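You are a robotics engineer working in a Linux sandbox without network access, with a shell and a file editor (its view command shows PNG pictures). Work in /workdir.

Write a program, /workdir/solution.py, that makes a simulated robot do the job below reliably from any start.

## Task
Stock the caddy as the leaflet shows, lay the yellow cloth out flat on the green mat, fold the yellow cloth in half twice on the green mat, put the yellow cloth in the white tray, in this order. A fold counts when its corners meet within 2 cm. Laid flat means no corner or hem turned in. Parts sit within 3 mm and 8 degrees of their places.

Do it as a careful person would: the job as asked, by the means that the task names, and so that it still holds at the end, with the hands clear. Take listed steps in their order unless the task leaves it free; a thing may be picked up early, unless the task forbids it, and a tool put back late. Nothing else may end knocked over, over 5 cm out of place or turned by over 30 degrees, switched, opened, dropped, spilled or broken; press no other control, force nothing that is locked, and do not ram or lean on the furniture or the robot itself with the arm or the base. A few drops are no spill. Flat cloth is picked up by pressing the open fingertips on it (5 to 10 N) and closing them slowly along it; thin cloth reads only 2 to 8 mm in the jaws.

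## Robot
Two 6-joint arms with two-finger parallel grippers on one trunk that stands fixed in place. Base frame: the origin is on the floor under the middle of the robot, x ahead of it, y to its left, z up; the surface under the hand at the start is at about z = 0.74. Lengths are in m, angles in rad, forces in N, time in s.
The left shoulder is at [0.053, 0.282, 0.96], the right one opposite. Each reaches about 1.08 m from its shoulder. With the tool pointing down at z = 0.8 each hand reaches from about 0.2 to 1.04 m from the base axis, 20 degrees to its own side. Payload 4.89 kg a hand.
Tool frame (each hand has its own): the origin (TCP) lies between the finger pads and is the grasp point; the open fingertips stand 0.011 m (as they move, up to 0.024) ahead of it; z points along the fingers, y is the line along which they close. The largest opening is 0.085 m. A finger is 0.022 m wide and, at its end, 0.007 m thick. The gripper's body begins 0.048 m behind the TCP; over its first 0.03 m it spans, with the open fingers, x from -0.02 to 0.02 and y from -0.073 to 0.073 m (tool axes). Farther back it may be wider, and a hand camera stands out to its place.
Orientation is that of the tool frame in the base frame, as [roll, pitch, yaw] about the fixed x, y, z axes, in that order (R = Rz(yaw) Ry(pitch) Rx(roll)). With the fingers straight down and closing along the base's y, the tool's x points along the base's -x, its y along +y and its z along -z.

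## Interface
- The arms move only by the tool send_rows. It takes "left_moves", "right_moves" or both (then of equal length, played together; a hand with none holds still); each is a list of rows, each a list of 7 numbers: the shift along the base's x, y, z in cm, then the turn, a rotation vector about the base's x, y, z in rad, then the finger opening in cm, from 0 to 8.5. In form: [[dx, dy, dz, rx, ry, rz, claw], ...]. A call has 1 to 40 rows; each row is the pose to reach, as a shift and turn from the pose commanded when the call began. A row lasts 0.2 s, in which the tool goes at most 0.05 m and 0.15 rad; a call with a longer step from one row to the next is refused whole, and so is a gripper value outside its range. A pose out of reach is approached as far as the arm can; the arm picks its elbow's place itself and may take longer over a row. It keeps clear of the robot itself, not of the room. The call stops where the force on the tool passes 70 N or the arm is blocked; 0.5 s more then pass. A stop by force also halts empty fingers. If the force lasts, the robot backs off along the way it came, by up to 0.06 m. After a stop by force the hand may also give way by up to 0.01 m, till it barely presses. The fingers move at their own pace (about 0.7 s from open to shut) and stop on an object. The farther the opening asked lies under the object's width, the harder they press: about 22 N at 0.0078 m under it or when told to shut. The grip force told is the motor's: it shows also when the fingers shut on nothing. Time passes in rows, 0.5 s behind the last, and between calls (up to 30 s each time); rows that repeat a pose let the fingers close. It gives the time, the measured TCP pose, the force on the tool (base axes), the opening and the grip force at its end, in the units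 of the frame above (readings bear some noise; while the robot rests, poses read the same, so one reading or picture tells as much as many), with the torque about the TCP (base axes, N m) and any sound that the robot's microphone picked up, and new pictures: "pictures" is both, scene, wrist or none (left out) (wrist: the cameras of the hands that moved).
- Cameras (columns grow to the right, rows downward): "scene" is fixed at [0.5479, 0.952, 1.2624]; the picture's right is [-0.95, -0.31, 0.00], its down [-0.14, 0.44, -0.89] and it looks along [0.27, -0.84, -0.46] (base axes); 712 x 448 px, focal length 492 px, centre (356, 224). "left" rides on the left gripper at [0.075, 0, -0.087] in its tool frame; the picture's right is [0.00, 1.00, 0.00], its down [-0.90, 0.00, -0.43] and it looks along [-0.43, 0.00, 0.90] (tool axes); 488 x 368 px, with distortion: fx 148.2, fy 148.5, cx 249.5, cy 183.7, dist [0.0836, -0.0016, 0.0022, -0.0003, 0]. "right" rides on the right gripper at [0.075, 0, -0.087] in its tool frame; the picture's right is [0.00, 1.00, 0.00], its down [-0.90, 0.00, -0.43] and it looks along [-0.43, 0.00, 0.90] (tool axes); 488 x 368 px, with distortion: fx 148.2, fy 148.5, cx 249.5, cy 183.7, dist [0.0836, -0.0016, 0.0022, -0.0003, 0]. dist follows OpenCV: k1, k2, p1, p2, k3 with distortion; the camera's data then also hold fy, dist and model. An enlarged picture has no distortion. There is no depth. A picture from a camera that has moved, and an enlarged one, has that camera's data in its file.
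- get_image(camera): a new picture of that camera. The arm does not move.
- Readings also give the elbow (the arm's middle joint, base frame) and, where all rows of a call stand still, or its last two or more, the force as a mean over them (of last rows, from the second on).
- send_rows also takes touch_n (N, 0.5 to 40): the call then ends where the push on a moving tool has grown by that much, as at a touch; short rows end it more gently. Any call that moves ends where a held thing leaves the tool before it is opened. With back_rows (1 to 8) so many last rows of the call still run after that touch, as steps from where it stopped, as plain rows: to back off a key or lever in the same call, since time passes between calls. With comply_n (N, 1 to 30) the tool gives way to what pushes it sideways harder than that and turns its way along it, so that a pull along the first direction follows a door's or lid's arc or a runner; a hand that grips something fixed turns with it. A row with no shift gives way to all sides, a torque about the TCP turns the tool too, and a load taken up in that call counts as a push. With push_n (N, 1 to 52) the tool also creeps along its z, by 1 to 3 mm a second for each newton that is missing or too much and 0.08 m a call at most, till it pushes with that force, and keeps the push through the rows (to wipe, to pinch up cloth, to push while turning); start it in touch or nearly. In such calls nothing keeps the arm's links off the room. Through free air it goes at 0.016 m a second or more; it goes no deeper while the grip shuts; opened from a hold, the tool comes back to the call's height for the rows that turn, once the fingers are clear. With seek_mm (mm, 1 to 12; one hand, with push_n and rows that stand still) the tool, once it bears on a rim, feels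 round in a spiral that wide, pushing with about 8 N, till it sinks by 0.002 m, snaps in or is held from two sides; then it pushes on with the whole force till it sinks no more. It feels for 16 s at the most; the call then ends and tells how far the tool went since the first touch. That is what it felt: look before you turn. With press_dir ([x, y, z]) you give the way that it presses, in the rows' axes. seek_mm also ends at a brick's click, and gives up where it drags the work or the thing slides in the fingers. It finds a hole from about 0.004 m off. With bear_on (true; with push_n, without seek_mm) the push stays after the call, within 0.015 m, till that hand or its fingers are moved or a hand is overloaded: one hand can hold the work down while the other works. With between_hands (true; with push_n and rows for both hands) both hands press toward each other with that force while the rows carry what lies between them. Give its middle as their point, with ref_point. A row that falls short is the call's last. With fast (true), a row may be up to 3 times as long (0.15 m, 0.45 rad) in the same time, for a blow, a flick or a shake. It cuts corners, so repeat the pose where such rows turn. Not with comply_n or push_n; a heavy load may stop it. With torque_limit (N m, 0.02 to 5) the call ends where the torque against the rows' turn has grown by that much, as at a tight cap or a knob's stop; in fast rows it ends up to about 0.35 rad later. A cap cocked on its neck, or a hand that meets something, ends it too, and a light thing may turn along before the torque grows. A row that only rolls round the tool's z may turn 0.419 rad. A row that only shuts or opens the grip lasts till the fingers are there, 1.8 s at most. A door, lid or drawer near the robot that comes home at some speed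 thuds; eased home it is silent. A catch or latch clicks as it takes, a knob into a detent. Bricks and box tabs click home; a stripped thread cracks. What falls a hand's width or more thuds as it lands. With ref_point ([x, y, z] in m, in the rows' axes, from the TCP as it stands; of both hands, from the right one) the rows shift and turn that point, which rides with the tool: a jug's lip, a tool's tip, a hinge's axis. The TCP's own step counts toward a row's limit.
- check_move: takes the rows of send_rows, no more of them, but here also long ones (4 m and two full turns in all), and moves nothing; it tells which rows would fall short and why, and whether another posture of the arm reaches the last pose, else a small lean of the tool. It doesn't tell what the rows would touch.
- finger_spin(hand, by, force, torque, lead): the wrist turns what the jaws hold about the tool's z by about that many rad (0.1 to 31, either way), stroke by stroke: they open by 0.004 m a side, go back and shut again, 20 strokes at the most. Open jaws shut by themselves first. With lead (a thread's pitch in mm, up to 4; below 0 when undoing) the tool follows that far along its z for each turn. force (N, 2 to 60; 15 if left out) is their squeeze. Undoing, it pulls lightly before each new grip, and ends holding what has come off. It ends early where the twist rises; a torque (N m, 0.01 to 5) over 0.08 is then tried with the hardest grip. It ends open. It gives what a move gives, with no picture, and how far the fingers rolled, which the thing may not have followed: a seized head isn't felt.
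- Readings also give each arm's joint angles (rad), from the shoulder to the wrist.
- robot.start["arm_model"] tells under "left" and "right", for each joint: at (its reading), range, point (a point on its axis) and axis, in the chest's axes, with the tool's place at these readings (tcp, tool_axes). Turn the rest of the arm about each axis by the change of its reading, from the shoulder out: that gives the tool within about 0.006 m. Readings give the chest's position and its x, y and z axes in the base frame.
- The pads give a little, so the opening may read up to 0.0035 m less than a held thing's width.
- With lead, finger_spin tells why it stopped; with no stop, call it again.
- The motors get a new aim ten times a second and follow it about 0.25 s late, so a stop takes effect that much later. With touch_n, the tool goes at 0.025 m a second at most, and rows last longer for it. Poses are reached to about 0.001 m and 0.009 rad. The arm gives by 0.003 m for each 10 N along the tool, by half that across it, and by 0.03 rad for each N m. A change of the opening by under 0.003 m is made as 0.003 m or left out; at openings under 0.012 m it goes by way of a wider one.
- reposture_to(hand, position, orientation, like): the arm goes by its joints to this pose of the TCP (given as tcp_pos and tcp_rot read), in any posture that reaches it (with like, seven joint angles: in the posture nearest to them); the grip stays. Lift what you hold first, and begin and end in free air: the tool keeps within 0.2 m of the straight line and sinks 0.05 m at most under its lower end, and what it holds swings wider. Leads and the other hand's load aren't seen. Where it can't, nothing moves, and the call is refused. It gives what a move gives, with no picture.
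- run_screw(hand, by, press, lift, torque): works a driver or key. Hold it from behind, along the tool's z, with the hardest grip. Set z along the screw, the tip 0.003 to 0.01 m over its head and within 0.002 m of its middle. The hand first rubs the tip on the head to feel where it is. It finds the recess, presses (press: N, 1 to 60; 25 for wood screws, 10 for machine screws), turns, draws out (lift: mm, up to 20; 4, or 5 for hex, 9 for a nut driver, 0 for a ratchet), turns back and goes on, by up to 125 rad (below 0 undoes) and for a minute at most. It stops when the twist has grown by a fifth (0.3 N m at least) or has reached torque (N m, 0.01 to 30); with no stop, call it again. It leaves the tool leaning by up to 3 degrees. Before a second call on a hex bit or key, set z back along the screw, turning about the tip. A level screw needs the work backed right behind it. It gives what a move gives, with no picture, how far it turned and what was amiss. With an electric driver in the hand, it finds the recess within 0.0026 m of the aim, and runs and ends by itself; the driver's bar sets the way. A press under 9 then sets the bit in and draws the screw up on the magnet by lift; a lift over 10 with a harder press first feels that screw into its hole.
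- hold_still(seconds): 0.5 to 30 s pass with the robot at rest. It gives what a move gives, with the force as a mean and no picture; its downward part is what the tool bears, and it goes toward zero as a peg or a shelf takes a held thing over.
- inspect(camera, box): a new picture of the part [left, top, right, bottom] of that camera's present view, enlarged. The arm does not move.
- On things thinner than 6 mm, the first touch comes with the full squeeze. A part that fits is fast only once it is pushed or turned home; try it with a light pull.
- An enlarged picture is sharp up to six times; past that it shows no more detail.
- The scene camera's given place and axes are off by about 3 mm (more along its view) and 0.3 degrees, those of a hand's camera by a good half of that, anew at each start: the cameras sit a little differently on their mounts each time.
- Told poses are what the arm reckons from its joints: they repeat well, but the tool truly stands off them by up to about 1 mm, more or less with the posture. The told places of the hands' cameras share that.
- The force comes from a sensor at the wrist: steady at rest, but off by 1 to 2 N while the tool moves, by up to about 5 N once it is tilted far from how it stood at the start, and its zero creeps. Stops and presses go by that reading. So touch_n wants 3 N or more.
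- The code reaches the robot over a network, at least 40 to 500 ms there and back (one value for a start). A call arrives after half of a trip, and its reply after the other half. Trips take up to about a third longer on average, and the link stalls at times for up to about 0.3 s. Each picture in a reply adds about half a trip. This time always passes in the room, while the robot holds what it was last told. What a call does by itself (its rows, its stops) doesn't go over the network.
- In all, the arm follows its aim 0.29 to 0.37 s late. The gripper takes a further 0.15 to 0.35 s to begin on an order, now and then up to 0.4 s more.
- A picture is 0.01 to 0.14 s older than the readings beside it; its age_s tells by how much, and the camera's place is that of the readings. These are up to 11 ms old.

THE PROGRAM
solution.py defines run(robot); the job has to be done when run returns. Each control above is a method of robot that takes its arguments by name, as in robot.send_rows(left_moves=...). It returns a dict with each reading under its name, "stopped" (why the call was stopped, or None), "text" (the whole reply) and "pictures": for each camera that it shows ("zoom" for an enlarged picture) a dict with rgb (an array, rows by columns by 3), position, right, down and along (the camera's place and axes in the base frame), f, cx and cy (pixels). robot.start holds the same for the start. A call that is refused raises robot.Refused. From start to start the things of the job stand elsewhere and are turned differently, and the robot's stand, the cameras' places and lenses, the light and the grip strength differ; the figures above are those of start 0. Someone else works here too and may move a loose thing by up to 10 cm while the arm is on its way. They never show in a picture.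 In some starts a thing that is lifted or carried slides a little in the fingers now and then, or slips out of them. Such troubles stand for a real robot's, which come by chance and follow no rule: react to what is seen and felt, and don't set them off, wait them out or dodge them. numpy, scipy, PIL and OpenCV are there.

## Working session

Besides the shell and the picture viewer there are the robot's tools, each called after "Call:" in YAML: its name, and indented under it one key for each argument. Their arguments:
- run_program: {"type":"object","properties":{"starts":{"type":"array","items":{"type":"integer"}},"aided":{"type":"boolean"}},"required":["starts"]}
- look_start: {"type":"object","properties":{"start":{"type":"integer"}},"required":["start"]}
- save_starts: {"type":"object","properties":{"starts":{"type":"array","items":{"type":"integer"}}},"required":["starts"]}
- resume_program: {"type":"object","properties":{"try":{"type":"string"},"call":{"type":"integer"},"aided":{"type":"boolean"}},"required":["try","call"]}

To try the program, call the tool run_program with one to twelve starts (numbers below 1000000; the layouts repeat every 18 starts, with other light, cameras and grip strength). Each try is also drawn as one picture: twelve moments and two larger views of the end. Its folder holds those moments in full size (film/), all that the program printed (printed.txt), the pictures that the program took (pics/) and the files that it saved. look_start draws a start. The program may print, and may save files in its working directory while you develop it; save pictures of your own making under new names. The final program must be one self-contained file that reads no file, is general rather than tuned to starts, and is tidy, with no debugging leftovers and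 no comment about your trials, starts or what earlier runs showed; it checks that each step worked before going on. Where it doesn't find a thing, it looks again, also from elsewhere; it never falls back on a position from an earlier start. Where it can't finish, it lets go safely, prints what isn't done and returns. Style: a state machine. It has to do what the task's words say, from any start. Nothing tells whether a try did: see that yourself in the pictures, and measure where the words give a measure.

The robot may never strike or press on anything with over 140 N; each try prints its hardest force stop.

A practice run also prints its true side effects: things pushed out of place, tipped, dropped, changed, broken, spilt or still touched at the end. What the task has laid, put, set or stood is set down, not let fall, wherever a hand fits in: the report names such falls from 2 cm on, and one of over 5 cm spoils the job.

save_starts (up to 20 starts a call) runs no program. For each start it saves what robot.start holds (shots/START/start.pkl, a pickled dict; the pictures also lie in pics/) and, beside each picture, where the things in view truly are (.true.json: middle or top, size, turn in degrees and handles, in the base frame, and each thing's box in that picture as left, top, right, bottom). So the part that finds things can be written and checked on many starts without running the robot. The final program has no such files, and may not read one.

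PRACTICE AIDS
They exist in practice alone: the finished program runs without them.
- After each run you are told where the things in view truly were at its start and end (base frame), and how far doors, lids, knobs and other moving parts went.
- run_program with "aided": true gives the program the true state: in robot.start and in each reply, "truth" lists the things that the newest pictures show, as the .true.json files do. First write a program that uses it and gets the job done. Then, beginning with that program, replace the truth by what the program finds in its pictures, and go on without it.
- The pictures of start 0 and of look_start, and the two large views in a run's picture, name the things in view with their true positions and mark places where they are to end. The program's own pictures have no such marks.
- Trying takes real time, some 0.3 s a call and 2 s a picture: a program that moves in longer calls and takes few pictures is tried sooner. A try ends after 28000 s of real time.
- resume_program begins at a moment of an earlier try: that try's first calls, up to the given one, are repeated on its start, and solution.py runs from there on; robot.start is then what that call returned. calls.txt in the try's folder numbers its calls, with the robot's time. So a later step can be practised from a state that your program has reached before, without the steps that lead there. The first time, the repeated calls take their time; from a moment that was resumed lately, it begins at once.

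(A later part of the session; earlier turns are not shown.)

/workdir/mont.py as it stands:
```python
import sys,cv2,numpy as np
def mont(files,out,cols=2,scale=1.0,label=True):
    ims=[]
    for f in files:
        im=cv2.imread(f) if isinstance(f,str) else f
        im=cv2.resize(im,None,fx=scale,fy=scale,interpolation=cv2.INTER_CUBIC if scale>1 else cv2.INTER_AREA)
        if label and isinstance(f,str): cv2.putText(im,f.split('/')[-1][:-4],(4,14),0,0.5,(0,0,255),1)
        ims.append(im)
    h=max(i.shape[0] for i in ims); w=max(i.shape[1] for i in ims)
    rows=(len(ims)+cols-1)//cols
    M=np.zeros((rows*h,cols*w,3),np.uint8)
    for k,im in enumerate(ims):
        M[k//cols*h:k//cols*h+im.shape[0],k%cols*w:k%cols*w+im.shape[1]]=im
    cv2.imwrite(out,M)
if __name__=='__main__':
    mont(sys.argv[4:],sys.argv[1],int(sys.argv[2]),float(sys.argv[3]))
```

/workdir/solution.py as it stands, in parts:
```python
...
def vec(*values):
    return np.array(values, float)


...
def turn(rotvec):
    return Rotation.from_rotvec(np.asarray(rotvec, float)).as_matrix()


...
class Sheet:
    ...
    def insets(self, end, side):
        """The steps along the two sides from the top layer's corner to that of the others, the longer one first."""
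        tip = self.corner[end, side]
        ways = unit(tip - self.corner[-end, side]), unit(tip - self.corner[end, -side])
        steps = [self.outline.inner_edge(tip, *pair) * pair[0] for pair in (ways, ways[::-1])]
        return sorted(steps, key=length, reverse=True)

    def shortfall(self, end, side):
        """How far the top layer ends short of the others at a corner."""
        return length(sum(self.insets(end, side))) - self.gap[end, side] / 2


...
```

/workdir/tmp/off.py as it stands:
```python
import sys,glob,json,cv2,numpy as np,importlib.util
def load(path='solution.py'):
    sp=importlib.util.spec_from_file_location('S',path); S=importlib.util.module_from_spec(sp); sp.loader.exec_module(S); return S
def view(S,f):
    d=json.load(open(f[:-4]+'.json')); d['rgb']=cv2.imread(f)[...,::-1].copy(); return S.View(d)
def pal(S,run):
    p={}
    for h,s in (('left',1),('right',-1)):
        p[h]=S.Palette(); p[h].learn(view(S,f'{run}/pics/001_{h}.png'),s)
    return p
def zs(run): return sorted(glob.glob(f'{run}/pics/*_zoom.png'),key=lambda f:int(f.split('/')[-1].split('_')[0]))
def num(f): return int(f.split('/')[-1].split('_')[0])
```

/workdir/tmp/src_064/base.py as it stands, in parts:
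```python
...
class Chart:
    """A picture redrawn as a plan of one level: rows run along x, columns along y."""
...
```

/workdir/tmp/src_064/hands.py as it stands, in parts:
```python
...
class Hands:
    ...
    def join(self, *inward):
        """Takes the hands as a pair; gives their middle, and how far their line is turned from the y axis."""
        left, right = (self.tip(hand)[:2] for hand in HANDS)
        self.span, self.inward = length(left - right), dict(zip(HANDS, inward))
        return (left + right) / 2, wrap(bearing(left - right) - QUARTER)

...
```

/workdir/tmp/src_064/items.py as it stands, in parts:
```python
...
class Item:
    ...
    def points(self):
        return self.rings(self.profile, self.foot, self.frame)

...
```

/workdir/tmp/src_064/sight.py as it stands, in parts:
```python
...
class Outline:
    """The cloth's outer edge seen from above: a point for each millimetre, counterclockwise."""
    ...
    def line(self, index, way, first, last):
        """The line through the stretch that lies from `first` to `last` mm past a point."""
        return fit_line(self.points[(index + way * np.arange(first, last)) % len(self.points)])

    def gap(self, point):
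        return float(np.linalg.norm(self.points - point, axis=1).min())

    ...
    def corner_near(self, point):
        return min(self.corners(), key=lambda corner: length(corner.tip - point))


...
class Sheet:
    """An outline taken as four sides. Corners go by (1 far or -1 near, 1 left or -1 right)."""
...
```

View /workdir/tmp/m.png

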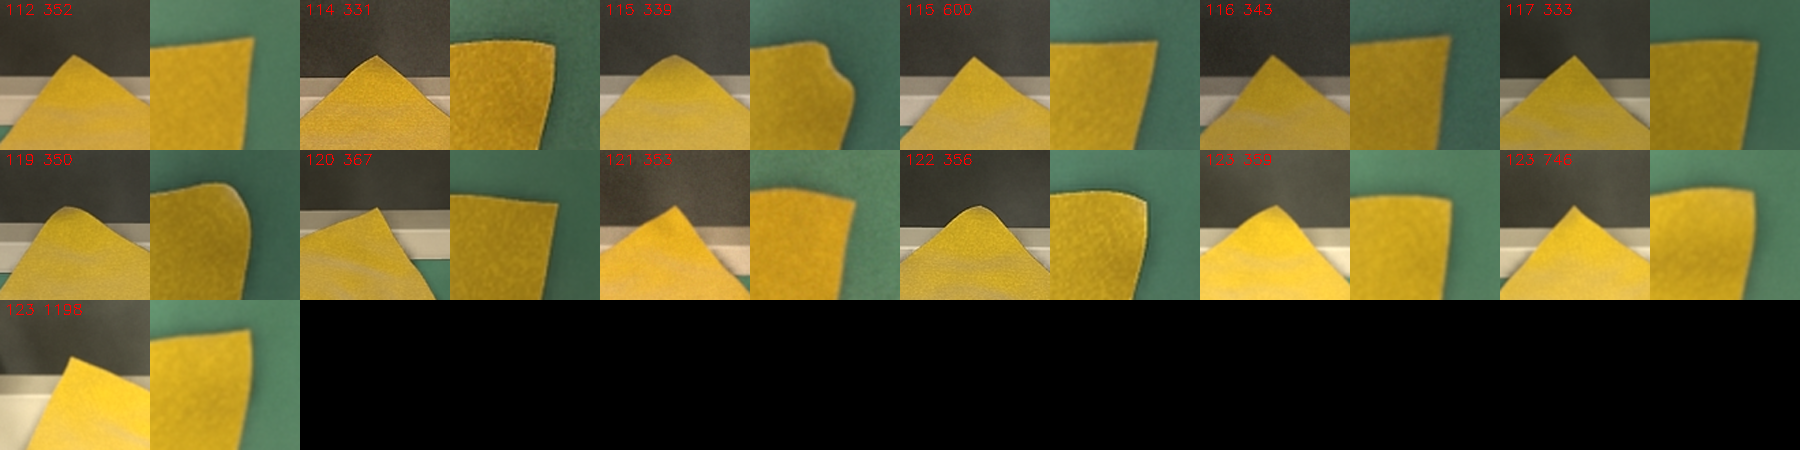

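```bash
cd /workdir && cat > tmp/an2.py <<'E'
import sys; sys.path.insert(0,'/workdir/tmp'); sys.path.insert(0,'/workdir')
from off import *
S=load()
MX={112:.82,113:.87,114:.87,115:.87,116:.82,117:.87,118:.87,119:.82,120:.82,121:.87,122:.82,123:.82}
def rnd(o,i,n):
    p=o.points; N=len(p); best=9
    for j in range(i-6,i+7):
        a,b=p[(j+n)%N]-p[j%N],p[(j-n)%N]-p[j%N]; best=min(best,np.arccos(a@b/np.linalg.norm(a)/np.linalg.norm(b)))
    return best
for s in MX:
    run=f'runs/064_start{s}'; P=pal(S,run); edge=MX[s]-0.2255
    Z=zs(run); D=[json.load(open(f[:-4]+'.json')) for f in Z]; last=-99; line=[]; n=0
    for f,d in zip(Z,D):
        if not (d['position'][2]<0.99 and d['position'][0]<0.52) or num(f)>620: continue
        if num(f)-last>7 and line: print(s,line[0][:4],' | '.join(l[4:] for l in line[-5:]),'next',num(f)-last); line=[]
        last=num(f); v=view(S,f); y=v.position[1]
        try:
            o=S.Outline(S.Chart(v,(edge-0.13,y-0.2),(edge+0.1,y+0.2),S.MAT_Z+0.001),P['left'])
            tip=o.points[o.points[:,0].argmin()]; c=o.corner_near(tip)
            line.append('%3d o%.0f r%.2f a%.2f b%.1f'%(num(f),(edge-tip[0])*1e3,rnd(o,c.index,8),c.angle,c.blunt*1e3))
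        except Exception as e: line.append('%3d -'%num(f))
    print(s,line[0][:4],' | '.join(l[4:] for l in line[-5:]))
E
python3 tmp/an2.py
```

```text
112 206  o68 r1.66 a1.64 b0.2 | o59 r1.63 a1.63 b0.2 | o50 r1.64 a1.52 b0.6 | o48 r1.63 a1.49 b1.0 | o41 r1.67 a1.47 b1.1 next 25
112 251  o63 r1.73 a1.50 b1.2 | o59 r1.69 a1.38 b1.6 | o53 r1.70 a1.33 b1.9 | o47 r1.71 a1.28 b2.7 | o42 r1.66 a1.21 b3.4 next 23
112 299  o49 r2.35 a1.81 b3.0 | o48 r2.31 a1.78 b2.9 | o48 r2.15 a1.72 b2.4 | o48 r2.18 a1.59 b3.3 | o46 r2.14 a1.52 b3.7
113 208  o61 r1.66 a1.81 b0.2 | o58 r1.54 a1.71 b0.5 | o55 r1.51 a1.58 b0.5 | o49 r1.57 a1.59 b0.4 | o46 r1.51 a1.52 b0.5 next 27
113 254  o66 r1.95 a1.64 b1.5 | o62 r1.87 a1.54 b1.7 | o57 r1.83 a1.41 b2.3 | o51 r1.74 a1.39 b2.2 | o46 r1.79 a1.34 b2.9 next 24
113 303  o53 r2.00 a1.51 b2.9 | o52 r1.93 a1.49 b2.8 | o51 r1.96 a1.46 b2.8 | o50 r1.87 a1.41 b2.9 | o48 r1.81 a1.37 b2.9
114 205  o60 r1.67 a1.63 b0.9 | o55 r1.59 a1.64 b0.5 | o52 r1.53 a1.56 b0.4 | o47 r1.63 a1.52 b0.7 | o43 r1.64 a1.50 b0.6 next 27
114 250  o69 r1.80 a1.60 b1.1 | o65 r1.76 a1.49 b1.5 | o59 r1.73 a1.41 b1.8 | o51 r1.77 a1.41 b1.9 | o45 r1.77 a1.36 b2.5 next 23
114 295  o51 r2.50 a1.96 b3.1 | o48 r2.33 a1.74 b3.3 | o47 r2.26 a1.65 b3.2 | o45 r2.19 a1.60 b3.6
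115 206  o79 r1.55 a1.66 b0.3 | o66 r1.42 a1.51 b0.2 | o54 r1.51 a1.54 b0.2 | o48 r1.53 a1.51 b0.5 | o45 r1.60 a1.49 b0.7 next 27
115 248  o59 r2.00 a1.73 b1.3 | o56 r1.77 a1.56 b1.2 | o50 r1.76 a1.50 b1.5 | o48 r1.63 a1.42 b1.2 | o43 r1.73 a1.37 b2.3 next 23
115 299  o47 r1.62 a2.42 b0.1 | o46 r1.63 a2.39 b0.0 | o45 r1.70 a2.75 b0.0 | o45 r1.81 a2.90 b0.0 | o43 r2.61 a1.83 b4.2 next 60
115 371  o56 r2.30 a1.98 b1.5 | o55 r2.35 a1.98 b1.8 | o50 r2.43 a2.36 b0.7 | o48 r2.30 a2.19 b1.0 | o43 r2.45 a1.91 b3.0 next 25
115 418  o50 r1.90 a1.53 b2.2 | o49 r1.88 a1.48 b2.5 | o48 r1.75 a1.43 b2.0 | o46 r1.66 a1.38 b1.9 | o44 r1.65 a1.37 b2.0 next 21
115 452  o20 r1.98 a1.46 b3.0 | o21 r1.91 a1.47 b2.5 next 26
115 485  o59 r2.43 a1.95 b1.8 | o57 r2.28 a1.70 b2.9 | o52 r2.11 a1.47 b4.0 | o48 r1.81 a1.30 b3.5 | o42 r1.77 a1.19 b4.1 next 24
115 533  o46 r2.18 a1.62 b3.3 next 21
115 554  o59 r1.71 a1.42 b1.8 | o54 r1.78 a1.46 b1.8 | o50 r1.88 a1.42 b2.6 | o48 r1.86 a1.42 b2.6 | o45 r1.83 a1.36 b3.2
116 205  o74 r1.71 a1.76 b0.7 | o62 r1.58 a1.73 b0.3 | o56 r1.56 a1.61 b0.3 | o48 r1.45 a1.61 b0.2 | o45 r1.49 a1.53 b0.3 next 27
116 248  o61 r1.67 a1.38 b1.7 | o58 r1.65 a1.34 b1.8 | o52 r1.62 a1.34 b1.8 | o48 r1.70 a1.25 b2.9 | o44 r1.78 a1.21 b3.8 next 24
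116 293  o47 r1.84 a1.51 b1.7 | o49 r1.85 a1.47 b2.0 | o49 r1.84 a1.41 b2.3 | o47 r1.81 a1.38 b2.7 | o45 r1.92 a1.33 b4.0
117 205  o70 r1.69 a1.68 b0.3 | o63 r1.65 a1.69 b0.1 | o59 r1.63 a1.56 b0.7 | o55 r1.59 a1.41 b0.8 | o48 r1.64 a1.40 b1.5 next 26
117 250  o61 r1.71 a1.45 b1.4 | o57 r1.74 a1.37 b2.2 | o53 r1.69 a1.35 b1.9 | o50 r1.69 a1.30 b2.3 | o46 r1.71 a1.27 b2.9 next 24
117 296  o55 r1.82 a1.50 b1.8 | o53 r1.82 a1.47 b1.8 | o52 r1.78 a1.42 b2.2 | o50 r1.79 a1.39 b2.7
118 205  o14 r2.25 a1.75 b2.8 | o13 r1.59 a1.71 b1.6 next 26
118 238  o91 r1.87 a1.61 b1.0 | o82 r1.68 a1.33 b2.1 | o58 r2.05 a1.50 b3.4 | o50 r2.02 a1.46 b3.5 | o42 r2.06 a1.35 b4.6 next 23
118 310  o47 r1.85 a1.33 b3.3 | o45 r1.70 a1.35 b2.2 next 22
118 336  o44 r1.69 a1.24 b3.0 next 113
118 449  - next 23
118 472  o89 r1.98 a1.45 b4.3 | o70 r1.85 a1.61 b2.2 | o76 r1.76 a1.36 b2.4 | o59 r1.85 a1.30 b3.6 | o46 r1.86 a1.27 b4.1 next 20
118 507  o-50 r1.88 a1.55 b1.8 next 61
118 568  o-20 r2.45 a1.26 b8.9 next 23
118 591  o47 r1.42 a1.23 b1.8 | o80 r1.84 a1.00 b8.4 | o76 r1.64 a1.25 b2.7 | o61 r1.61 a1.06 b3.8 | o45 r1.30 a1.15 b1.4
119 208  o78 r1.77 a1.90 b0.4 | o69 r1.49 a1.61 b0.2 | o58 r1.60 a1.60 b0.0 | o49 r1.54 a1.56 b0.3 | o47 r1.52 a1.55 b0.5 next 26
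119 250  o66 r1.82 a1.71 b0.6 | o59 r1.75 a1.59 b0.9 | o53 r1.73 a1.56 b0.9 | o47 r1.74 a1.48 b1.4 | o42 r1.81 a1.42 b2.1 next 22
119 301  o48 r2.40 a2.25 b1.1 | o48 r2.47 a2.21 b1.7 | o46 r1.55 a1.11 b4.4 | o44 r2.54 a2.15 b2.0 | o42 r2.54 a1.73 b5.1
120 254  o59 r1.73 a1.98 b0.6 | o56 r1.68 a1.75 b0.5 | o52 r1.66 a1.58 b0.4 | o47 r1.62 a1.40 b1.2 | o40 r1.62 a1.29 b2.2 next 24
120 300  o52 r1.79 a1.41 b2.5 | o50 r1.76 a1.37 b2.4 | o45 r1.77 a1.31 b3.1 | o41 r1.84 a1.23 b4.0 next 25
120 334  o20 r1.76 a1.51 b1.4 | o28 r1.58 a1.46 b1.0
121 237  o90 r2.38 a1.87 b2.9 | o82 r2.03 a1.69 b2.0 | o77 r1.94 a1.49 b2.4 | o48 r2.23 a1.78 b2.3 | o47 r1.99 a1.67 b1.9 next 26
121 278  o61 r1.81 a1.48 b1.8 | o57 r1.81 a1.45 b2.0 | o53 r1.74 a1.42 b2.0 | o47 r1.82 a1.36 b2.7 | o42 r1.93 a1.33 b3.8 next 23
121 326  o46 r1.88 a1.46 b2.4
122 229  o94 r2.23 a1.15 b7.4 | o84 r1.79 a1.26 b4.0 | o54 r1.14 a1.25 b0.4 | o52 r0.94 a1.21 b1.0 | o47 r1.18 a1.10 b0.4 next 15
122 257  o96 r1.67 a1.03 b5.5 | o80 r2.02 a1.11 b7.2 | o49 r1.51 a1.36 b3.0 | o37 r1.57 a1.41 b2.9 next 23
122 289  o62 r1.63 a1.51 b0.6 | o58 r1.69 a1.41 b1.3 | o53 r1.53 a1.34 b1.0 | o47 r1.68 a1.36 b1.9 | o44 r1.58 a1.32 b1.8 next 24
122 326  o46 r2.41 a2.01 b2.5 | o46 r2.46 a1.61 b5.4
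123 207  o67 r1.68 a1.80 b0.7 | o53 r1.62 a1.79 b0.2 | o51 r1.71 a1.76 b0.5 | o43 r1.61 a1.65 b0.5 | o40 r1.64 a1.55 b0.4 next 16
123 239  o47 r2.00 a1.70 b1.8 | o47 r1.91 a1.58 b2.0 | o45 r1.76 a1.51 b2.0 | o45 r1.66 a1.39 b1.9 | o42 r1.67 a1.38 b1.5 next 24
123 288  o60 r1.81 a1.65 b0.8 | o53 r1.76 a1.55 b1.2 | o50 r1.76 a1.46 b1.6 | o47 r1.65 a1.35 b2.1 | o43 r1.65 a1.33 b2.1 next 23
123 332  o42 r2.24 a1.60 b3.7 next 76
123 408  o63 r1.85 a1.19 b4.4 | o51 r1.49 a1.14 b2.8 | o34 r1.14 a1.03 b1.3 | o21 r1.41 a1.10 b2.9 | o11 r1.22 a0.86 b4.7 next 24
123 503  o73 r2.17 a1.58 b3.2 | o71 r2.11 a1.43 b4.0 | o66 r1.99 a1.39 b3.6 | o51 r1.90 a1.41 b3.1 | o41 r1.88 a1.36 b3.3 next 22
123 540  - next 40
123 580  o91 r2.01 a1.84 b0.6 | o79 r2.14 a1.63 b2.8 | o76 r1.99 a1.57 b2.4 | o64 r2.02 a1.52 b3.1 | o57 r1.92 a1.35 b3.5
```

```bash
cd /workdir && cat > tmp/an3.py <<'E'
import sys; sys.path.insert(0,'/workdir/tmp'); sys.path.insert(0,'/workdir')
from off import *
import mont
S=load()
MX={112:.82,113:.87,114:.87,115:.87,116:.82,117:.87,118:.87,119:.82,120:.82,121:.87,122:.82,123:.82}
ims=[]
for s in MX:
    run=f'runs/064_start{s}'; P=pal(S,run); mx=MX[s]; edge=mx-0.2255
    Z=zs(run); D=[json.load(open(f[:-4]+'.json')) for f in Z]
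    for k,(f,d) in enumerate(zip(Z,D)):
        if abs(d['position'][2]-1.142)<0.012 and abs(d['position'][0]-(edge+0.004))<0.008 and d['f']>370:
            v=view(S,f); my=v.position[1]
            ch=S.Chart(v,(edge-0.05,my-0.13),(edge+0.3,my+0.14),S.MAT_Z+0.001)
            o=S.Outline(ch,P['left']); sh=S.Sheet(o)
            st=S.ndimage.gaussian_gradient_magnitude(o.light,1.2)[o.depth>0.019]
            print(s,num(f),'len',np.round(sh.lengths*1e3),'gap',[round(sh.gap[q]*1e3,1) for q in sh.ROUND],'rough %.1f'%(sh.rough*1e3),'stray',np.count_nonzero(st>0.07),'over',np.round([(edge-sh.corner[-1,q][0])*1e3 for q in (1,-1)]),'y',np.round([(sh.corner[q][1]-my)*1e3 for q in sh.ROUND]))
            im=ch.rgb[...,::-1].copy(); cv2.putText(im,f'{s} {num(f)}',(4,14),0,0.5,(0,0,255),1); ims.append(im)
mont.mont(ims,'tmp/m.png',7,1.0)
E
python3 tmp/an3.py
```

```text
112 376 len [146. 293. 148. 293.] gap [1.3, 2.1, 3.8, 2.6] rough 0.6 stray 0 over [20. 17.] y [-52.  94.  91. -57.]
113 374 len [147. 292. 149. 293.] gap [2.4, 3.6, 4.8, 4.1] rough 0.7 stray 0 over [21. 20.] y [-52.  94.  87. -62.]
114 356 len [148. 296. 147. 291.] gap [1.1, 3.2, 1.6, 1.8] rough 0.7 stray 0 over [21. 15.] y [-55.  93.  88. -58.]
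115 637 len [148. 299. 148. 295.] gap [0.6, 3.8, 6.7, 1.4] rough 0.7 stray 0 over [23. 17.] y [-54.  95.  89. -59.]
116 368 len [147. 294. 146. 292.] gap [1.0, 2.9, 3.9, 1.9] rough 0.5 stray 0 over [17. 15.] y [-54.  94.  92. -55.]
117 357 len [149. 298. 147. 296.] gap [5.5, 3.6, 3.7, 3.2] rough 0.5 stray 0 over [25. 23.] y [-58.  92.  89. -57.]
118 387 len [145. 295. 147. 292.] gap [2.1, 4.6, 4.4, 4.3] rough 0.7 stray 0 over [20. 18.] y [-51.  94.  90. -57.]
119 375 len [149. 299. 147. 294.] gap [0.7, 2.7, 2.9, 1.7] rough 0.7 stray 0 over [26. 21.] y [-54.  96.  94. -53.]
120 391 len [147. 297. 150. 299.] gap [0.2, 2.1, 4.9, 3.5] rough 0.7 stray 0 over [19. 19.] y [-55.  92.  88. -61.]
121 378 len [147. 294. 144. 292.] gap [0.9, 3.1, 3.6, 4.5] rough 0.6 stray 0 over [22. 19.] y [-55.  92.  90. -54.]
122 381 len [147. 294. 148. 291.] gap [3.9, 4.3, 2.9, 1.6] rough 1.0 stray 0 over [19. 16.] y [-55.  92.  89. -59.]
123 383 len [157. 300. 146. 299.] gap [2.8, 13.2, 7.3, 1.6] rough 3.2 stray 0 over [15. 15.] y [-50. 107.  90. -56.]
123 769 len [167. 293. 142. 296.] gap [3.0, 11.5, 6.6, 7.8] rough 2.2 stray 0 over [14. 15.] y [-58. 109.  86. -56.]
123 1222 len [144. 297. 149. 300.] gap [1.8, 10.9, 4.2, 12.0] rough 3.5 stray 136 over [13. 16.] y [-55.  89.  88. -61.]
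```

View /workdir/tmp/m.png

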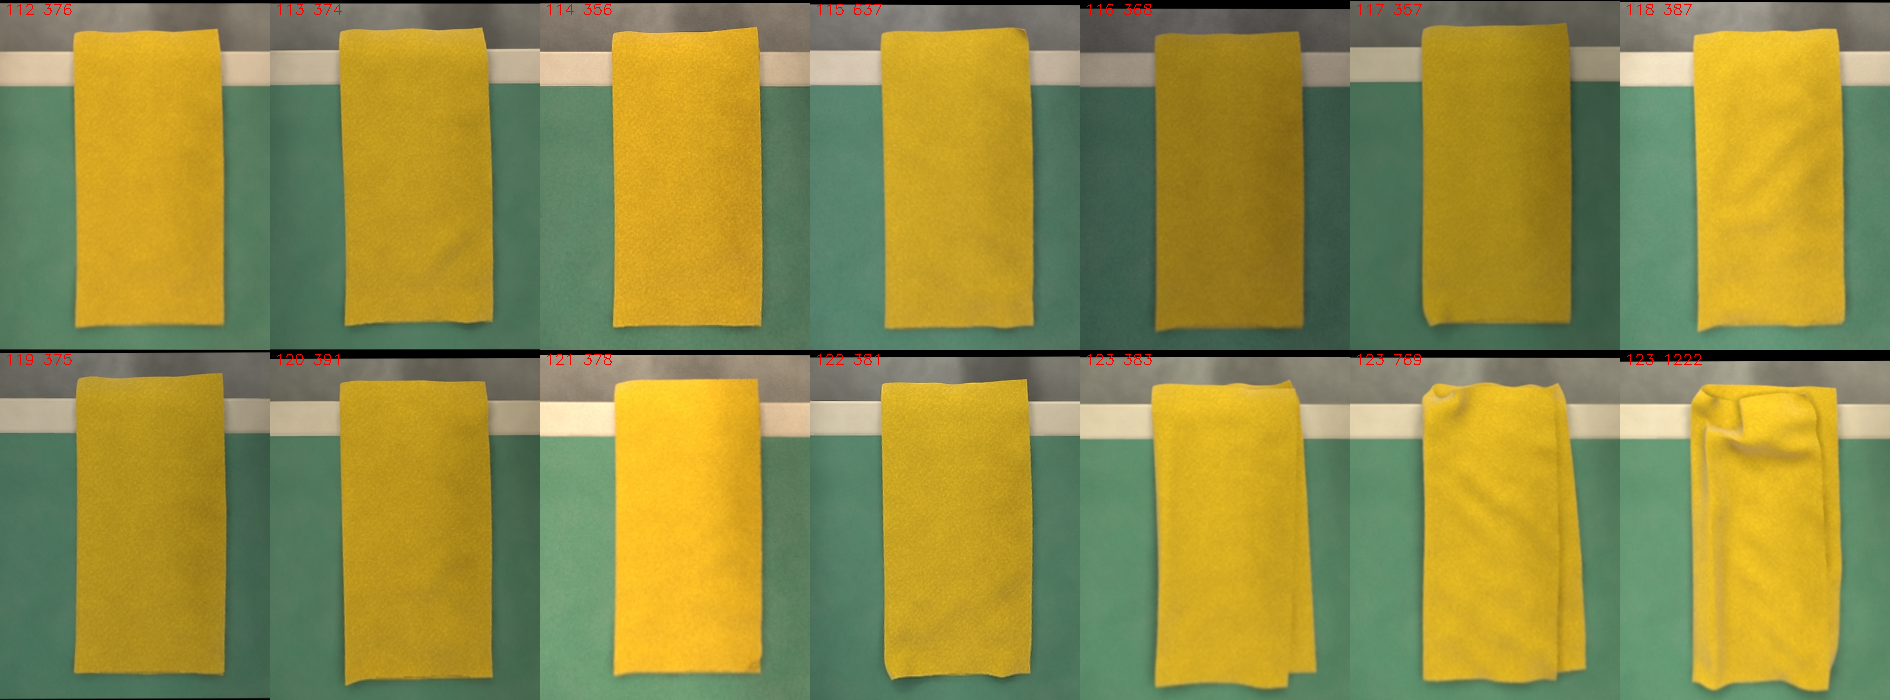

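```bash
cd /workdir && python3 - <<'E'
import re
for s in (119,120,122,112,123):
    L=[l.split() for l in open(f'runs/064_start{s}/calls.txt') if l[0].isdigit()]
    t=[float(l[1]) for l in L]; k=[l[3] for l in L]
    idx=[i for i in range(1,len(L)-22) if k[i]=='inspect' and k[i-2]=='inspect' and all(x=='send_rows' for x in k[i+1:i+19]) and t[i]>450]
    for i in idx:
        j=next(j for j in range(i+1,len(L)) if k[j]=='inspect')
        if j-i<26: print(s,L[i][0],t[i],' '.join('%.1f'%(t[q]-t[q-1]) for q in range(i+1,j+1)))
E
grep -n "STATE fold_once" -A22 runs/053_start100/log.txt | cut -c1-260 | head -30; sed -n '/    def move(self, step=0.045/,/def learn_colours/p' solution.py
```

```text
119 308 565.8 4.8 3.6 2.0 2.2 3.1 2.3 1.4 2.3 1.6 1.6 2.5 2.8 3.0 2.7 1.7 2.6 3.0 2.6 0.3
120 324 576.1 3.7 1.8 1.8 2.2 2.3 6.6 1.9 2.0 1.4 1.4 2.3 2.6 2.8 3.5 1.4 2.4 2.6 2.4 0.2
122 315 572.7 3.7 2.0 1.9 2.1 1.8 2.0 1.3 2.0 1.5 1.4 2.2 2.7 3.1 1.7 1.6 2.4 2.7 2.4 0.3
112 311 551.0 3.9 2.0 2.0 2.1 2.3 2.7 1.4 2.2 1.6 1.6 2.6 2.9 3.0 3.2 1.7 2.8 2.8 2.5 0.3
123 317 538.3 3.8 1.9 2.5 2.0 2.1 2.4 1.3 2.0 1.5 1.4 2.3 2.6 2.9 2.9 1.4 2.7 2.8 2.4 0.2
123 689 1176.8 3.8 1.9 1.8 2.5 2.2 2.7 1.3 2.0 1.5 1.4 2.3 2.6 2.9 3.2 1.4 2.5 2.7 2.4 0.2
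123 1132 1951.5 3.7 1.8 1.9 2.0 2.3 2.2 1.3 2.1 1.4 1.5 2.2 2.7 2.9 3.0 1.5 2.6 3.5 2.5 0.2
725:STATE fold_once 960.9
726-  #485 t=966.2 l:[0.8611, 0.078, 0.9232] F[-0.6, 0.0, 0.9] w0.0853 g0.1 r:[0.867, -0.214, 0.9228] F[-0.5, -0.3, 0.9] w0.0853 g0.1
727-  #486 t=969.2 l:[0.8614, 0.0652, 0.7747] F[-0.7, -0.3, 0.4] w0.0435 g0.0 r:[0.8664, -0.2001, 0.775] F[-0.2, -0.6, 1.3] w0.0444 g0.1
728-  #487 t=971.4 l:[0.8618, 0.0651, 0.7658] F[-2.1, 0.4, 9.6] w0.0444 g1.6 r:[0.866, -0.1998, 0.7659] F[0.0, -0.6, 4.5] w0.0447 g0.2
729-  #488 t=973.7 l:[0.8614, 0.065, 0.7676] F[-2.2, -0.5, 7.8] w0.0267 g2.5 r:[0.8656, -0.1994, 0.7675] F[-1.3, -0.7, 7.7] w0.0273 g3.0
730-  #489 t=976.8 l:[0.8615, 0.0651, 0.7682] F[-1.1, -0.1, 7.1] w0.0125 g0.1 r:[0.8656, -0.1993, 0.7679] F[-1.3, -0.4, 8.2] w0.0125 g2.3
731-  #490 t=983.8 l:[0.8614, 0.0651, 0.7681] F[1.2, -1.3, 6.8] w0.0055 g2.7 r:[0.8656, -0.1993, 0.7678] F[-0.7, -0.4, 8.2] w0.0061 g3.0
732-  #491 t=986.0 l:[0.8612, 0.0651, 0.7888] F[-0.1, 0.3, 0.1] w0.0023 g27.3 r:[0.866, -0.1998, 0.7888] F[0.0, -0.5, 0.1] w0.0023 g26.9
733-PINCH {'left': 0.0023, 'right': 0.0023}
734-  #492 t=988.3 l:[0.8432, 0.0627, 0.9452] F[-0.4, -0.6, -0.3] w0.0023 g27.4 r:[0.8432, -0.1976, 0.9452] F[0.3, -0.4, 0.0] w0.0023 g27.1
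735-  #493 t=990.0 l:[0.8441, 0.0664, 0.9462] F[-0.2, 0.3, -0.6] w0.0023 g27.3 r:[0.8435, -0.2005, 0.9449] F[-0.2, -0.2, 0.5] w0.0023 g26.9
736-  #494 t=991.7 l:[0.8435, 0.0692, 0.9453] F[0.1, -1.4, -0.6] w0.0023 g26.2 r:[0.8438, -0.2039, 0.946] F[-0.2, 1.4, 0.2] w0.0023 g26.6
737-  #495 t=993.5 l:[0.8434, 0.0714, 0.9453] F[-0.4, -6.2, 0.4] w0.0023 g26.6 r:[0.8436, -0.2059, 0.946] F[0.3, 7.0, 0.4] w0.0023 g26.8
738-SPAN F 0.281
739-  #496 t=996.0 l:[0.6699, 0.0319, 0.9461] F[4.8, -5.3, 0.0] w0.0023 g26.5 r:[0.8655, -0.1671, 0.9446] F[-5.8, 4.9, 0.4] w0.0023 g27.2
740-  #497 t=998.9 l:[0.6288, 0.0394, 0.9352] F[8.3, -0.1, 0.0] w0.0023 g26.7 r:[0.9043, 0.0346, 0.9341] F[-8.2, 0.2, 0.5] w0.0023 g26.7
741-  #498 t=1002.0 l:[0.6285, -0.1235, 0.7762] F[9.4, 1.0, -0.2] w0.0023 g26.8 r:[0.9085, -0.1232, 0.7762] F[-9.0, -0.4, 0.3] w0.0023 g27.1
742-  #499 t=1005.6 l:[0.6311, -0.1234, 0.7765] F[-1.0, 1.1, 0.3] w0.0203 g0.0 r:[0.9075, -0.1209, 0.7757] F[0.3, -0.2, 0.8] w0.0203 g0.0
743-  #500 t=1007.4 l:[0.6236, -0.1472, 0.8696] F[0.0, 0.7, 0.0] w0.0203 g0.1 r:[0.9108, -0.1505, 0.8699] F[0.6, -0.5, -0.2] w0.0203 g0.0
744-  #501 t=1010.1 l:[0.6681, 0.031, 0.9664] F[-0.2, 0.0, -0.1] w0.0203 g0.1 r:[0.8677, -0.1675, 0.966] F[-0.2, -0.9, 0.3] w0.0203 g0.1
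745-STATE fold_twice 1010.1
746-  #502 t=1013.2 r:[0.5491, -0.4, 1.0229] F[0.2, 0.0, 0.6] w0.0853 g0.1
747-  #503 t=1015.9 l:[0.73, -0.0681, 1.0633] F[-0.2, 0.0, -0.6] w0.0853 g0.0
    def move(self, step=0.045, swing=0.13, grip_step=1.0, hold=0, **options):
        """Takes left= and right= lists of (position, orientation, opening); None keeps a value."""
        ways = {h: options.pop(h) for h in HANDS if h in options}
        now = {h: (self.pos(h), self.rot(h), self.grip[h]) for h in ways}
        base = dict(now)
        path = {h: [] for h in ways}
        for goals in zip(*ways.values()):
            goal = {h: tuple(a if b is None else b for a, b in zip(now[h], g)) for h, g in zip(ways, goals)}
            spin = {h: turn_between(now[h][1], goal[h][1]) for h in ways}
            count = max(1, *(math.ceil(max(length(goal[h][0] - now[h][0]) / step, length(spin[h]) / swing,
                                           abs(goal[h][2] - now[h][2]) / grip_step) - 1e-6) for h in ways))
            for h in ways:
                (p, r, g), (p1, _, g1) = now[h], goal[h]
                path[h] += [(p + t * (p1 - p), turn(t * spin[h]) @ r, g + t * (g1 - g))
                            for t in np.arange(1, count + 1) / count]
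            now = goal
        for h in ways:
            path[h] += path[h][-1:] * hold
        for first in range(0, len(path[next(iter(ways))]), 40):
            rows = {}
            for h in ways:
                part = path[h][first:first + 40]
                rows[h + "_moves"] = [[*map(float, 100 * (p - base[h][0])), *map(float, turn_between(base[h][1], r)),
                                       float(np.clip(100 * g, 0, 100 * OPEN))] for p, r, g in part]
                base[h], self.grip[h] = part[-1], part[-1][2]
            self.last = self.robot.send_rows(**rows, **options)
            if self.last["stopped"]:
                break
        return self.last["stopped"]

    def insist(self, **orders):
        """A move that is taken up again where it is stopped, as it is when cloth slides from the fingers."""
        for _ in range(3):
            if not self.move(**orders):
                break


    def learn_colours(self):
```

View /workdir/runs/064_start123/film.png

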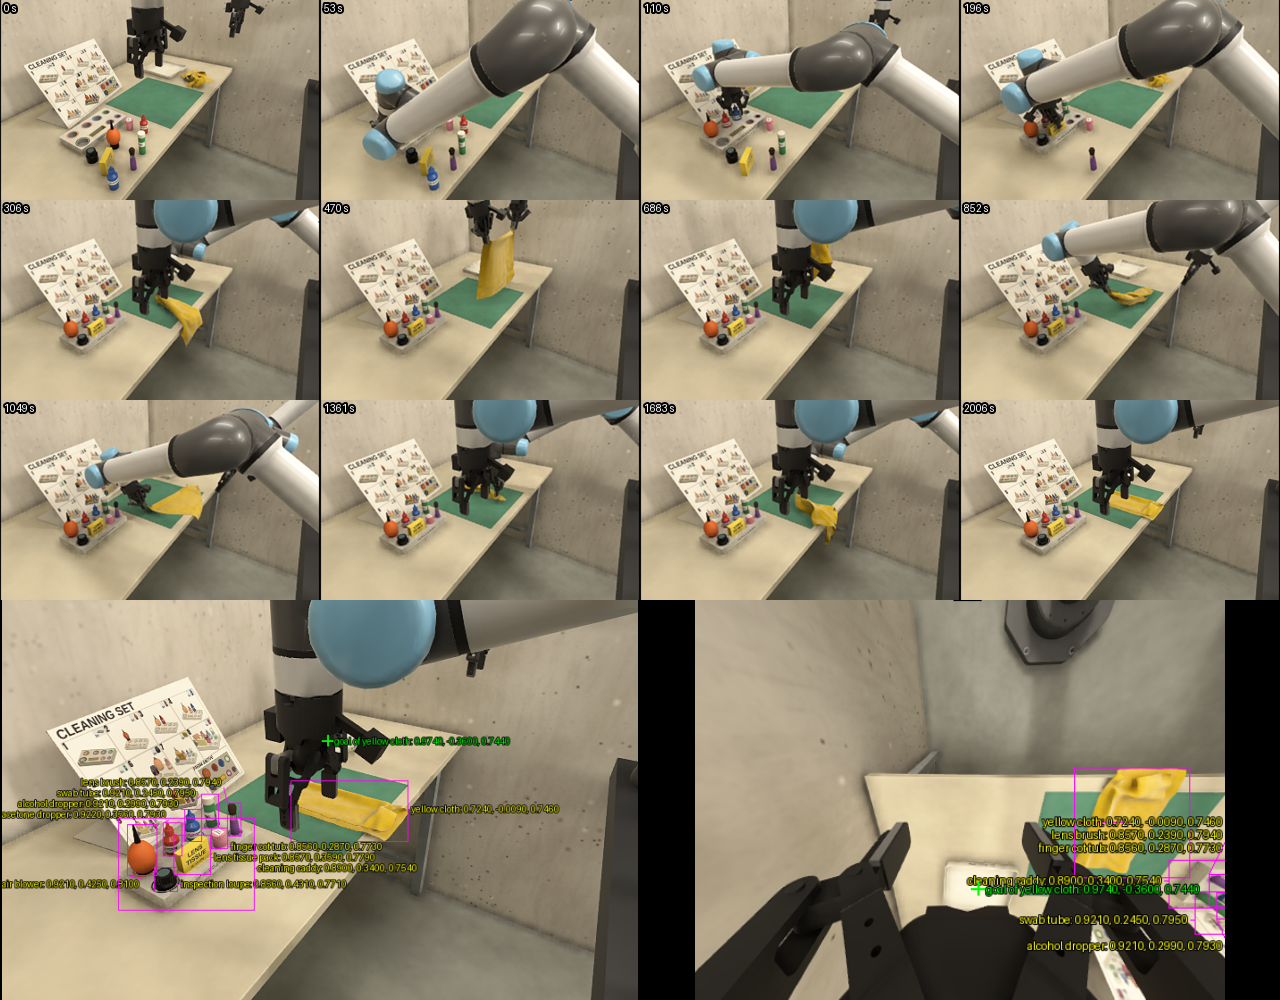

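```bash
cd /workdir && cat > tmp/an4.py <<'E'
import sys; sys.path.insert(0,'/workdir/tmp'); sys.path.insert(0,'/workdir')
from off import *
import mont
S=load()
MX={112:.82,113:.87,114:.87,115:.87,116:.82,117:.87,118:.87,119:.82,120:.82,121:.87,122:.82}
TR={112:(1.015,-.374,11),113:(1.056,-.38,23),114:(1.026,-.374,16),115:(1.007,-.346,7),116:(.958,-.396,1),117:(1.05,-.309,0),118:(.981,-.402,-2),119:(.976,-.361,-15),120:(.992,-.363,11),121:(1.002,-.316,-17),122:(.988,-.386,21)}
ims=[];ims2=[]
R=lambda a:np.round(np.array(a)*1e3,1)
for s in MX:
    run=f'runs/064_start{s}'; P=pal(S,run); mx=MX[s]; edge=mx-0.2255
    Z=zs(run); D=[json.load(open(f[:-4]+'.json')) for f in Z]
    for k,(f,d) in enumerate(zip(Z,D)):
        if abs(d['position'][2]-1.142)<0.012 and abs(d['position'][0]-(edge+0.004))<0.008 and d['f']>370:
            v=view(S,f); my=v.position[1]
            sh=S.Sheet(S.Outline(S.Chart(v,(edge-0.05,my-0.13),(edge+0.3,my+0.14),S.MAT_Z+0.001),P['left']))
            ch=S.Chart(view(S,Z[k+2]),(edge+0.1,my-0.09),(edge+0.3,my+0.12),S.MAT_Z+0.001)
            s2=S.Sheet(S.Outline(ch,P['left']))
            print(s,'mat: vs lowest L',R(s2.corner[1,1]-sh.corner[1,1]),'R',R(s2.corner[1,-1]-sh.corner[1,-1]),'len',R(s2.lengths),'ins',R(sum(s2.insets(1,1))),'gap',R(s2.gap[1,1]))
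            im=ch.rgb[...,::-1].copy(); cv2.putText(im,f'{s}',(4,14),0,0.5,(0,0,255),1); ims.append(im)
            tx,ty,yaw=TR[s]; mid=S.vec(tx,ty)
            for j in range(k+3,min(k+12,len(Z))):
                if abs(D[j]['position'][2]-1.01)<0.012 and D[j]['position'][1]>ty+0.05:
                    ch=S.Chart(view(S,Z[j]),mid-0.14,mid+0.14,S.TRAY_Z+0.004); s3=S.Sheet(S.Outline(ch,P['right']),np.radians(yaw))
                    tip=s3.corner[-1,1]; loc=S.turn(-np.radians(yaw)*S.UP)[:2,:2]@(tip-mid)
                    print('     tray',num(Z[j]),'short',R(s3.shortfall(-1,1)),'ins',R(s3.insets(-1,1)).tolist(),'gap',R(s3.gap[-1,1]),'tip local',R(loc),'len',R(s3.lengths))
                    im=cv2.resize(ch.rgb[...,::-1][20:260,20:260],(210,210)).copy(); cv2.putText(im,f'{s} {num(Z[j])}',(4,14),0,0.5,(0,0,255),1); ims2.append(im)
mont.mont(ims+ims2,'tmp/m.png',9,1.0)
print(S.TRAY_HALF)
E
python3 tmp/an4.py; sed -n '/^class Tray/,/^def fit_line/p' solution.py
```

```text
112 mat: vs lowest L [0.7 6.2] R [ 5.1 -1.8] len [154.6 152.3 149.8 146.7] ins [7.4 0.3] gap 4.4
     tray 418 short 12.3 ins [[-1.5, 14.3], [-0.0, -0.0]] gap 4.2 tip local [-78.   74.8] len [144.9 146.7 156.8 144. ]
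113 mat: vs lowest L [3.1 6.2] R [ 9.7 -3.1] len [156.2 149.  150.1 146.6] ins [0. 0.] gap 2.2
     tray 422 short 7.2 ins [[-3.0, 8.9], [-0.0, -0.0]] gap 4.5 tip local [-76.4  81.7] len [149.9 149.1 148.8 134.6]
114 mat: vs lowest L [3.2 7.4] R [ 8.6 -3.6] len [159.1 149.  149.7 144.9] ins [2.3 0.1] gap 3.7
     tray 398 short 20.2 ins [[-1.7, 15.8], [-13.6, -0.7]] gap 2.7 tip local [-65.3  87.2] len [149.3 148.5 157.4 142.6]
     tray 405 short 21.3 ins [[-2.3, 20.4], [-8.0, -0.6]] gap 2.1 tip local [-67.4  85. ] len [150.6 149.4 155.8 143.9]
     tray 412 short 9.4 ins [[-1.5, 10.5], [-0.0, -0.0]] gap 2.5 tip local [-78.   93.3] len [155.3 160.2 155.  140.1]
115 mat: vs lowest L [1.9 5.5] R [ 6.  -0.9] len [154.8 152.6 150.1 147.5] ins [2.3 0.1] gap 3.2
     tray 678 short 9.2 ins [[-0.3, 8.5], [-6.4, 0.3]] gap 3.7 tip local [-71.   81.6] len [140.9 144.5 149.2 141.3]
116 mat: vs lowest L [5.9 3.8] R [ 4.2 -2. ] len [153.2 153.5 148.8 144.2] ins [10.6  0.2] gap 3.6
     tray 410 short 12.5 ins [[0.2, 14.6], [-2.0, 0.2]] gap 4.8 tip local [-77.1  77.2] len [138.1 146.1 152.3 140.5]
117 mat: vs lowest L [0.3 4.5] R [ 3.1 -1.2] len [155.1 151.8 150.5 147.1] ins [1.8 0. ] gap 0.9
     tray 399 short 12.4 ins [[4.3, 12.2], [-4.3, 1.9]] gap 3.4 tip local [-35.7 103.8] len [142.6 150.4 152.9 141.9]
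118 mat: vs lowest L [4.6 6.7] R [ 4.4 -2.6] len [154.6 154.1 146.3 147.2] ins [9.9 0.5] gap 4.3
     tray 429 short 25.8 ins [[5.0, 26.0], [-8.3, 3.7]] gap 8.1 tip local [-54.5  95.7] len [135.6 138.8 165.3 154.8]
119 mat: vs lowest L [1.2 4.4] R [ 3.8 -1.7] len [155.5 154.3 150.7 150.5] ins [8.4 0.2] gap 2.6
     tray 417 short 13.5 ins [[5.0, 14.0], [-2.7, 1.2]] gap 3.8 tip local [-71.1  78.8] len [138.1 146.3 152.8 141.6]
     tray 423 short 16.3 ins [[4.3, 11.4], [-10.9, 5.0]] gap 2.8 tip local [-70.8  78.9] len [138.6 146.1 151.4 142.8]
120 mat: vs lowest L [5.2 8.3] R [11.4 -3.8] len [159.5 146.  149.1 149. ] ins [0. 0.] gap 0.9
     tray 433 short 17.4 ins [[-2.9, 19.4], [-0.0, -0.0]] gap 4.5 tip local [-63.2  83.4] len [136.5 152.4 164.6 135.9]
     tray 440 short 15.8 ins [[-2.1, 18.7], [-0.0, -0.0]] gap 6.0 tip local [-62.9  83. ] len [146.6 150.9 155.9 138.2]
     tray 447 short 13.5 ins [[-1.7, 15.5], [-0.0, -0.0]] gap 4.3 tip local [-63.6  80.4] len [154.3 151.  152.7 139.7]
     tray 454 short 12.7 ins [[-1.6, 15.0], [-0.0, -0.0]] gap 4.8 tip local [-64.7  78.5] len [155.6 151.1 151.4 139.8]
121 mat: vs lowest L [4.3 5.3] R [ 5.7 -0.8] len [153.1 149.1 148.3 144.2] ins [4.5 0.1] gap 2.3
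     tray 424 short 14.2 ins [[8.6, 15.6], [-0.0, 0.0]] gap 7.3 tip local [-43.7  94.4] len [150.9 114.8 159.4 163.6]
     tray 430 short 14.1 ins [[9.3, 14.6], [-0.0, 0.0]] gap 6.3 tip local [-39.9 100.5] len [151.9 115.8 157.5 164.7]
122 mat: vs lowest L [2.6 6.2] R [5.2 0.1] len [153.5 150.8 149.2 146. ] ins [0. 0.] gap 3.0
     tray 422 short 17.5 ins [[-2.3, 13.4], [-13.6, 0.1]] gap 6.8 tip local [-52.3  95.4] len [135.2 145.1 154.6 147.8]
0.11
class Tray:
    """Found by its rim, which is brighter than what lies just outside it."""

    def __init__(self, view, palette, low, high):
        chart = Chart(view, low, high, RIM_Z, 0.0015)
        tint = palette.tint(chart.rgb)
        light = tint[..., 2] + tint[..., 1].clip(-0.1, 0.1)
        seen = view.sample(chart.points, view.clear) > 0.99
        size = light.shape[::-1]
        rim, gap, run = round((TRAY_HALF - 0.0025) / chart.cell), 4, round(1.7 * TRAY_HALF / chart.cell)
        self.score = 0
        for yaw in np.arange(-QUARTER / 2, QUARTER / 2, 0.02):
            warp = cv2.getRotationMatrix2D((size[0] / 2, size[1] / 2), -math.degrees(yaw), 1)
            level, valid = (cv2.warpAffine(np.float32(layer), warp, size) for layer in (light, seen))
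            sides = []
            for axis, way in ((0, 1), (0, -1), (1, 1), (1, -1)):
                step = np.clip(level - np.roll(level, -way * gap, axis), -0.1, 0.12)
                step *= (valid > 0.99) & (np.roll(valid, -way * gap, axis) > 0.99)
                sides.append(np.roll(ndimage.uniform_filter1d(step, run, 1 - axis), -way * rim, axis))
            total = (np.mean(sides, 0) + np.min(sides, 0)) / 0.24
            if total.max() > self.score:
                row, column = np.unravel_index(total.argmax(), total.shape)
                place = cv2.invertAffineTransform(warp) @ vec(column, row, 1)
                self.score, self.middle, self.yaw = float(total.max()), chart.low + place[::-1] * chart.cell, yaw

    def outside(self, points):
        """How far points lie outside its rim."""
        return np.abs((points - self.middle) @ turn(self.yaw * UP)[:2, :2]).max(-1) - TRAY_HALF


def fit_line(points):
```

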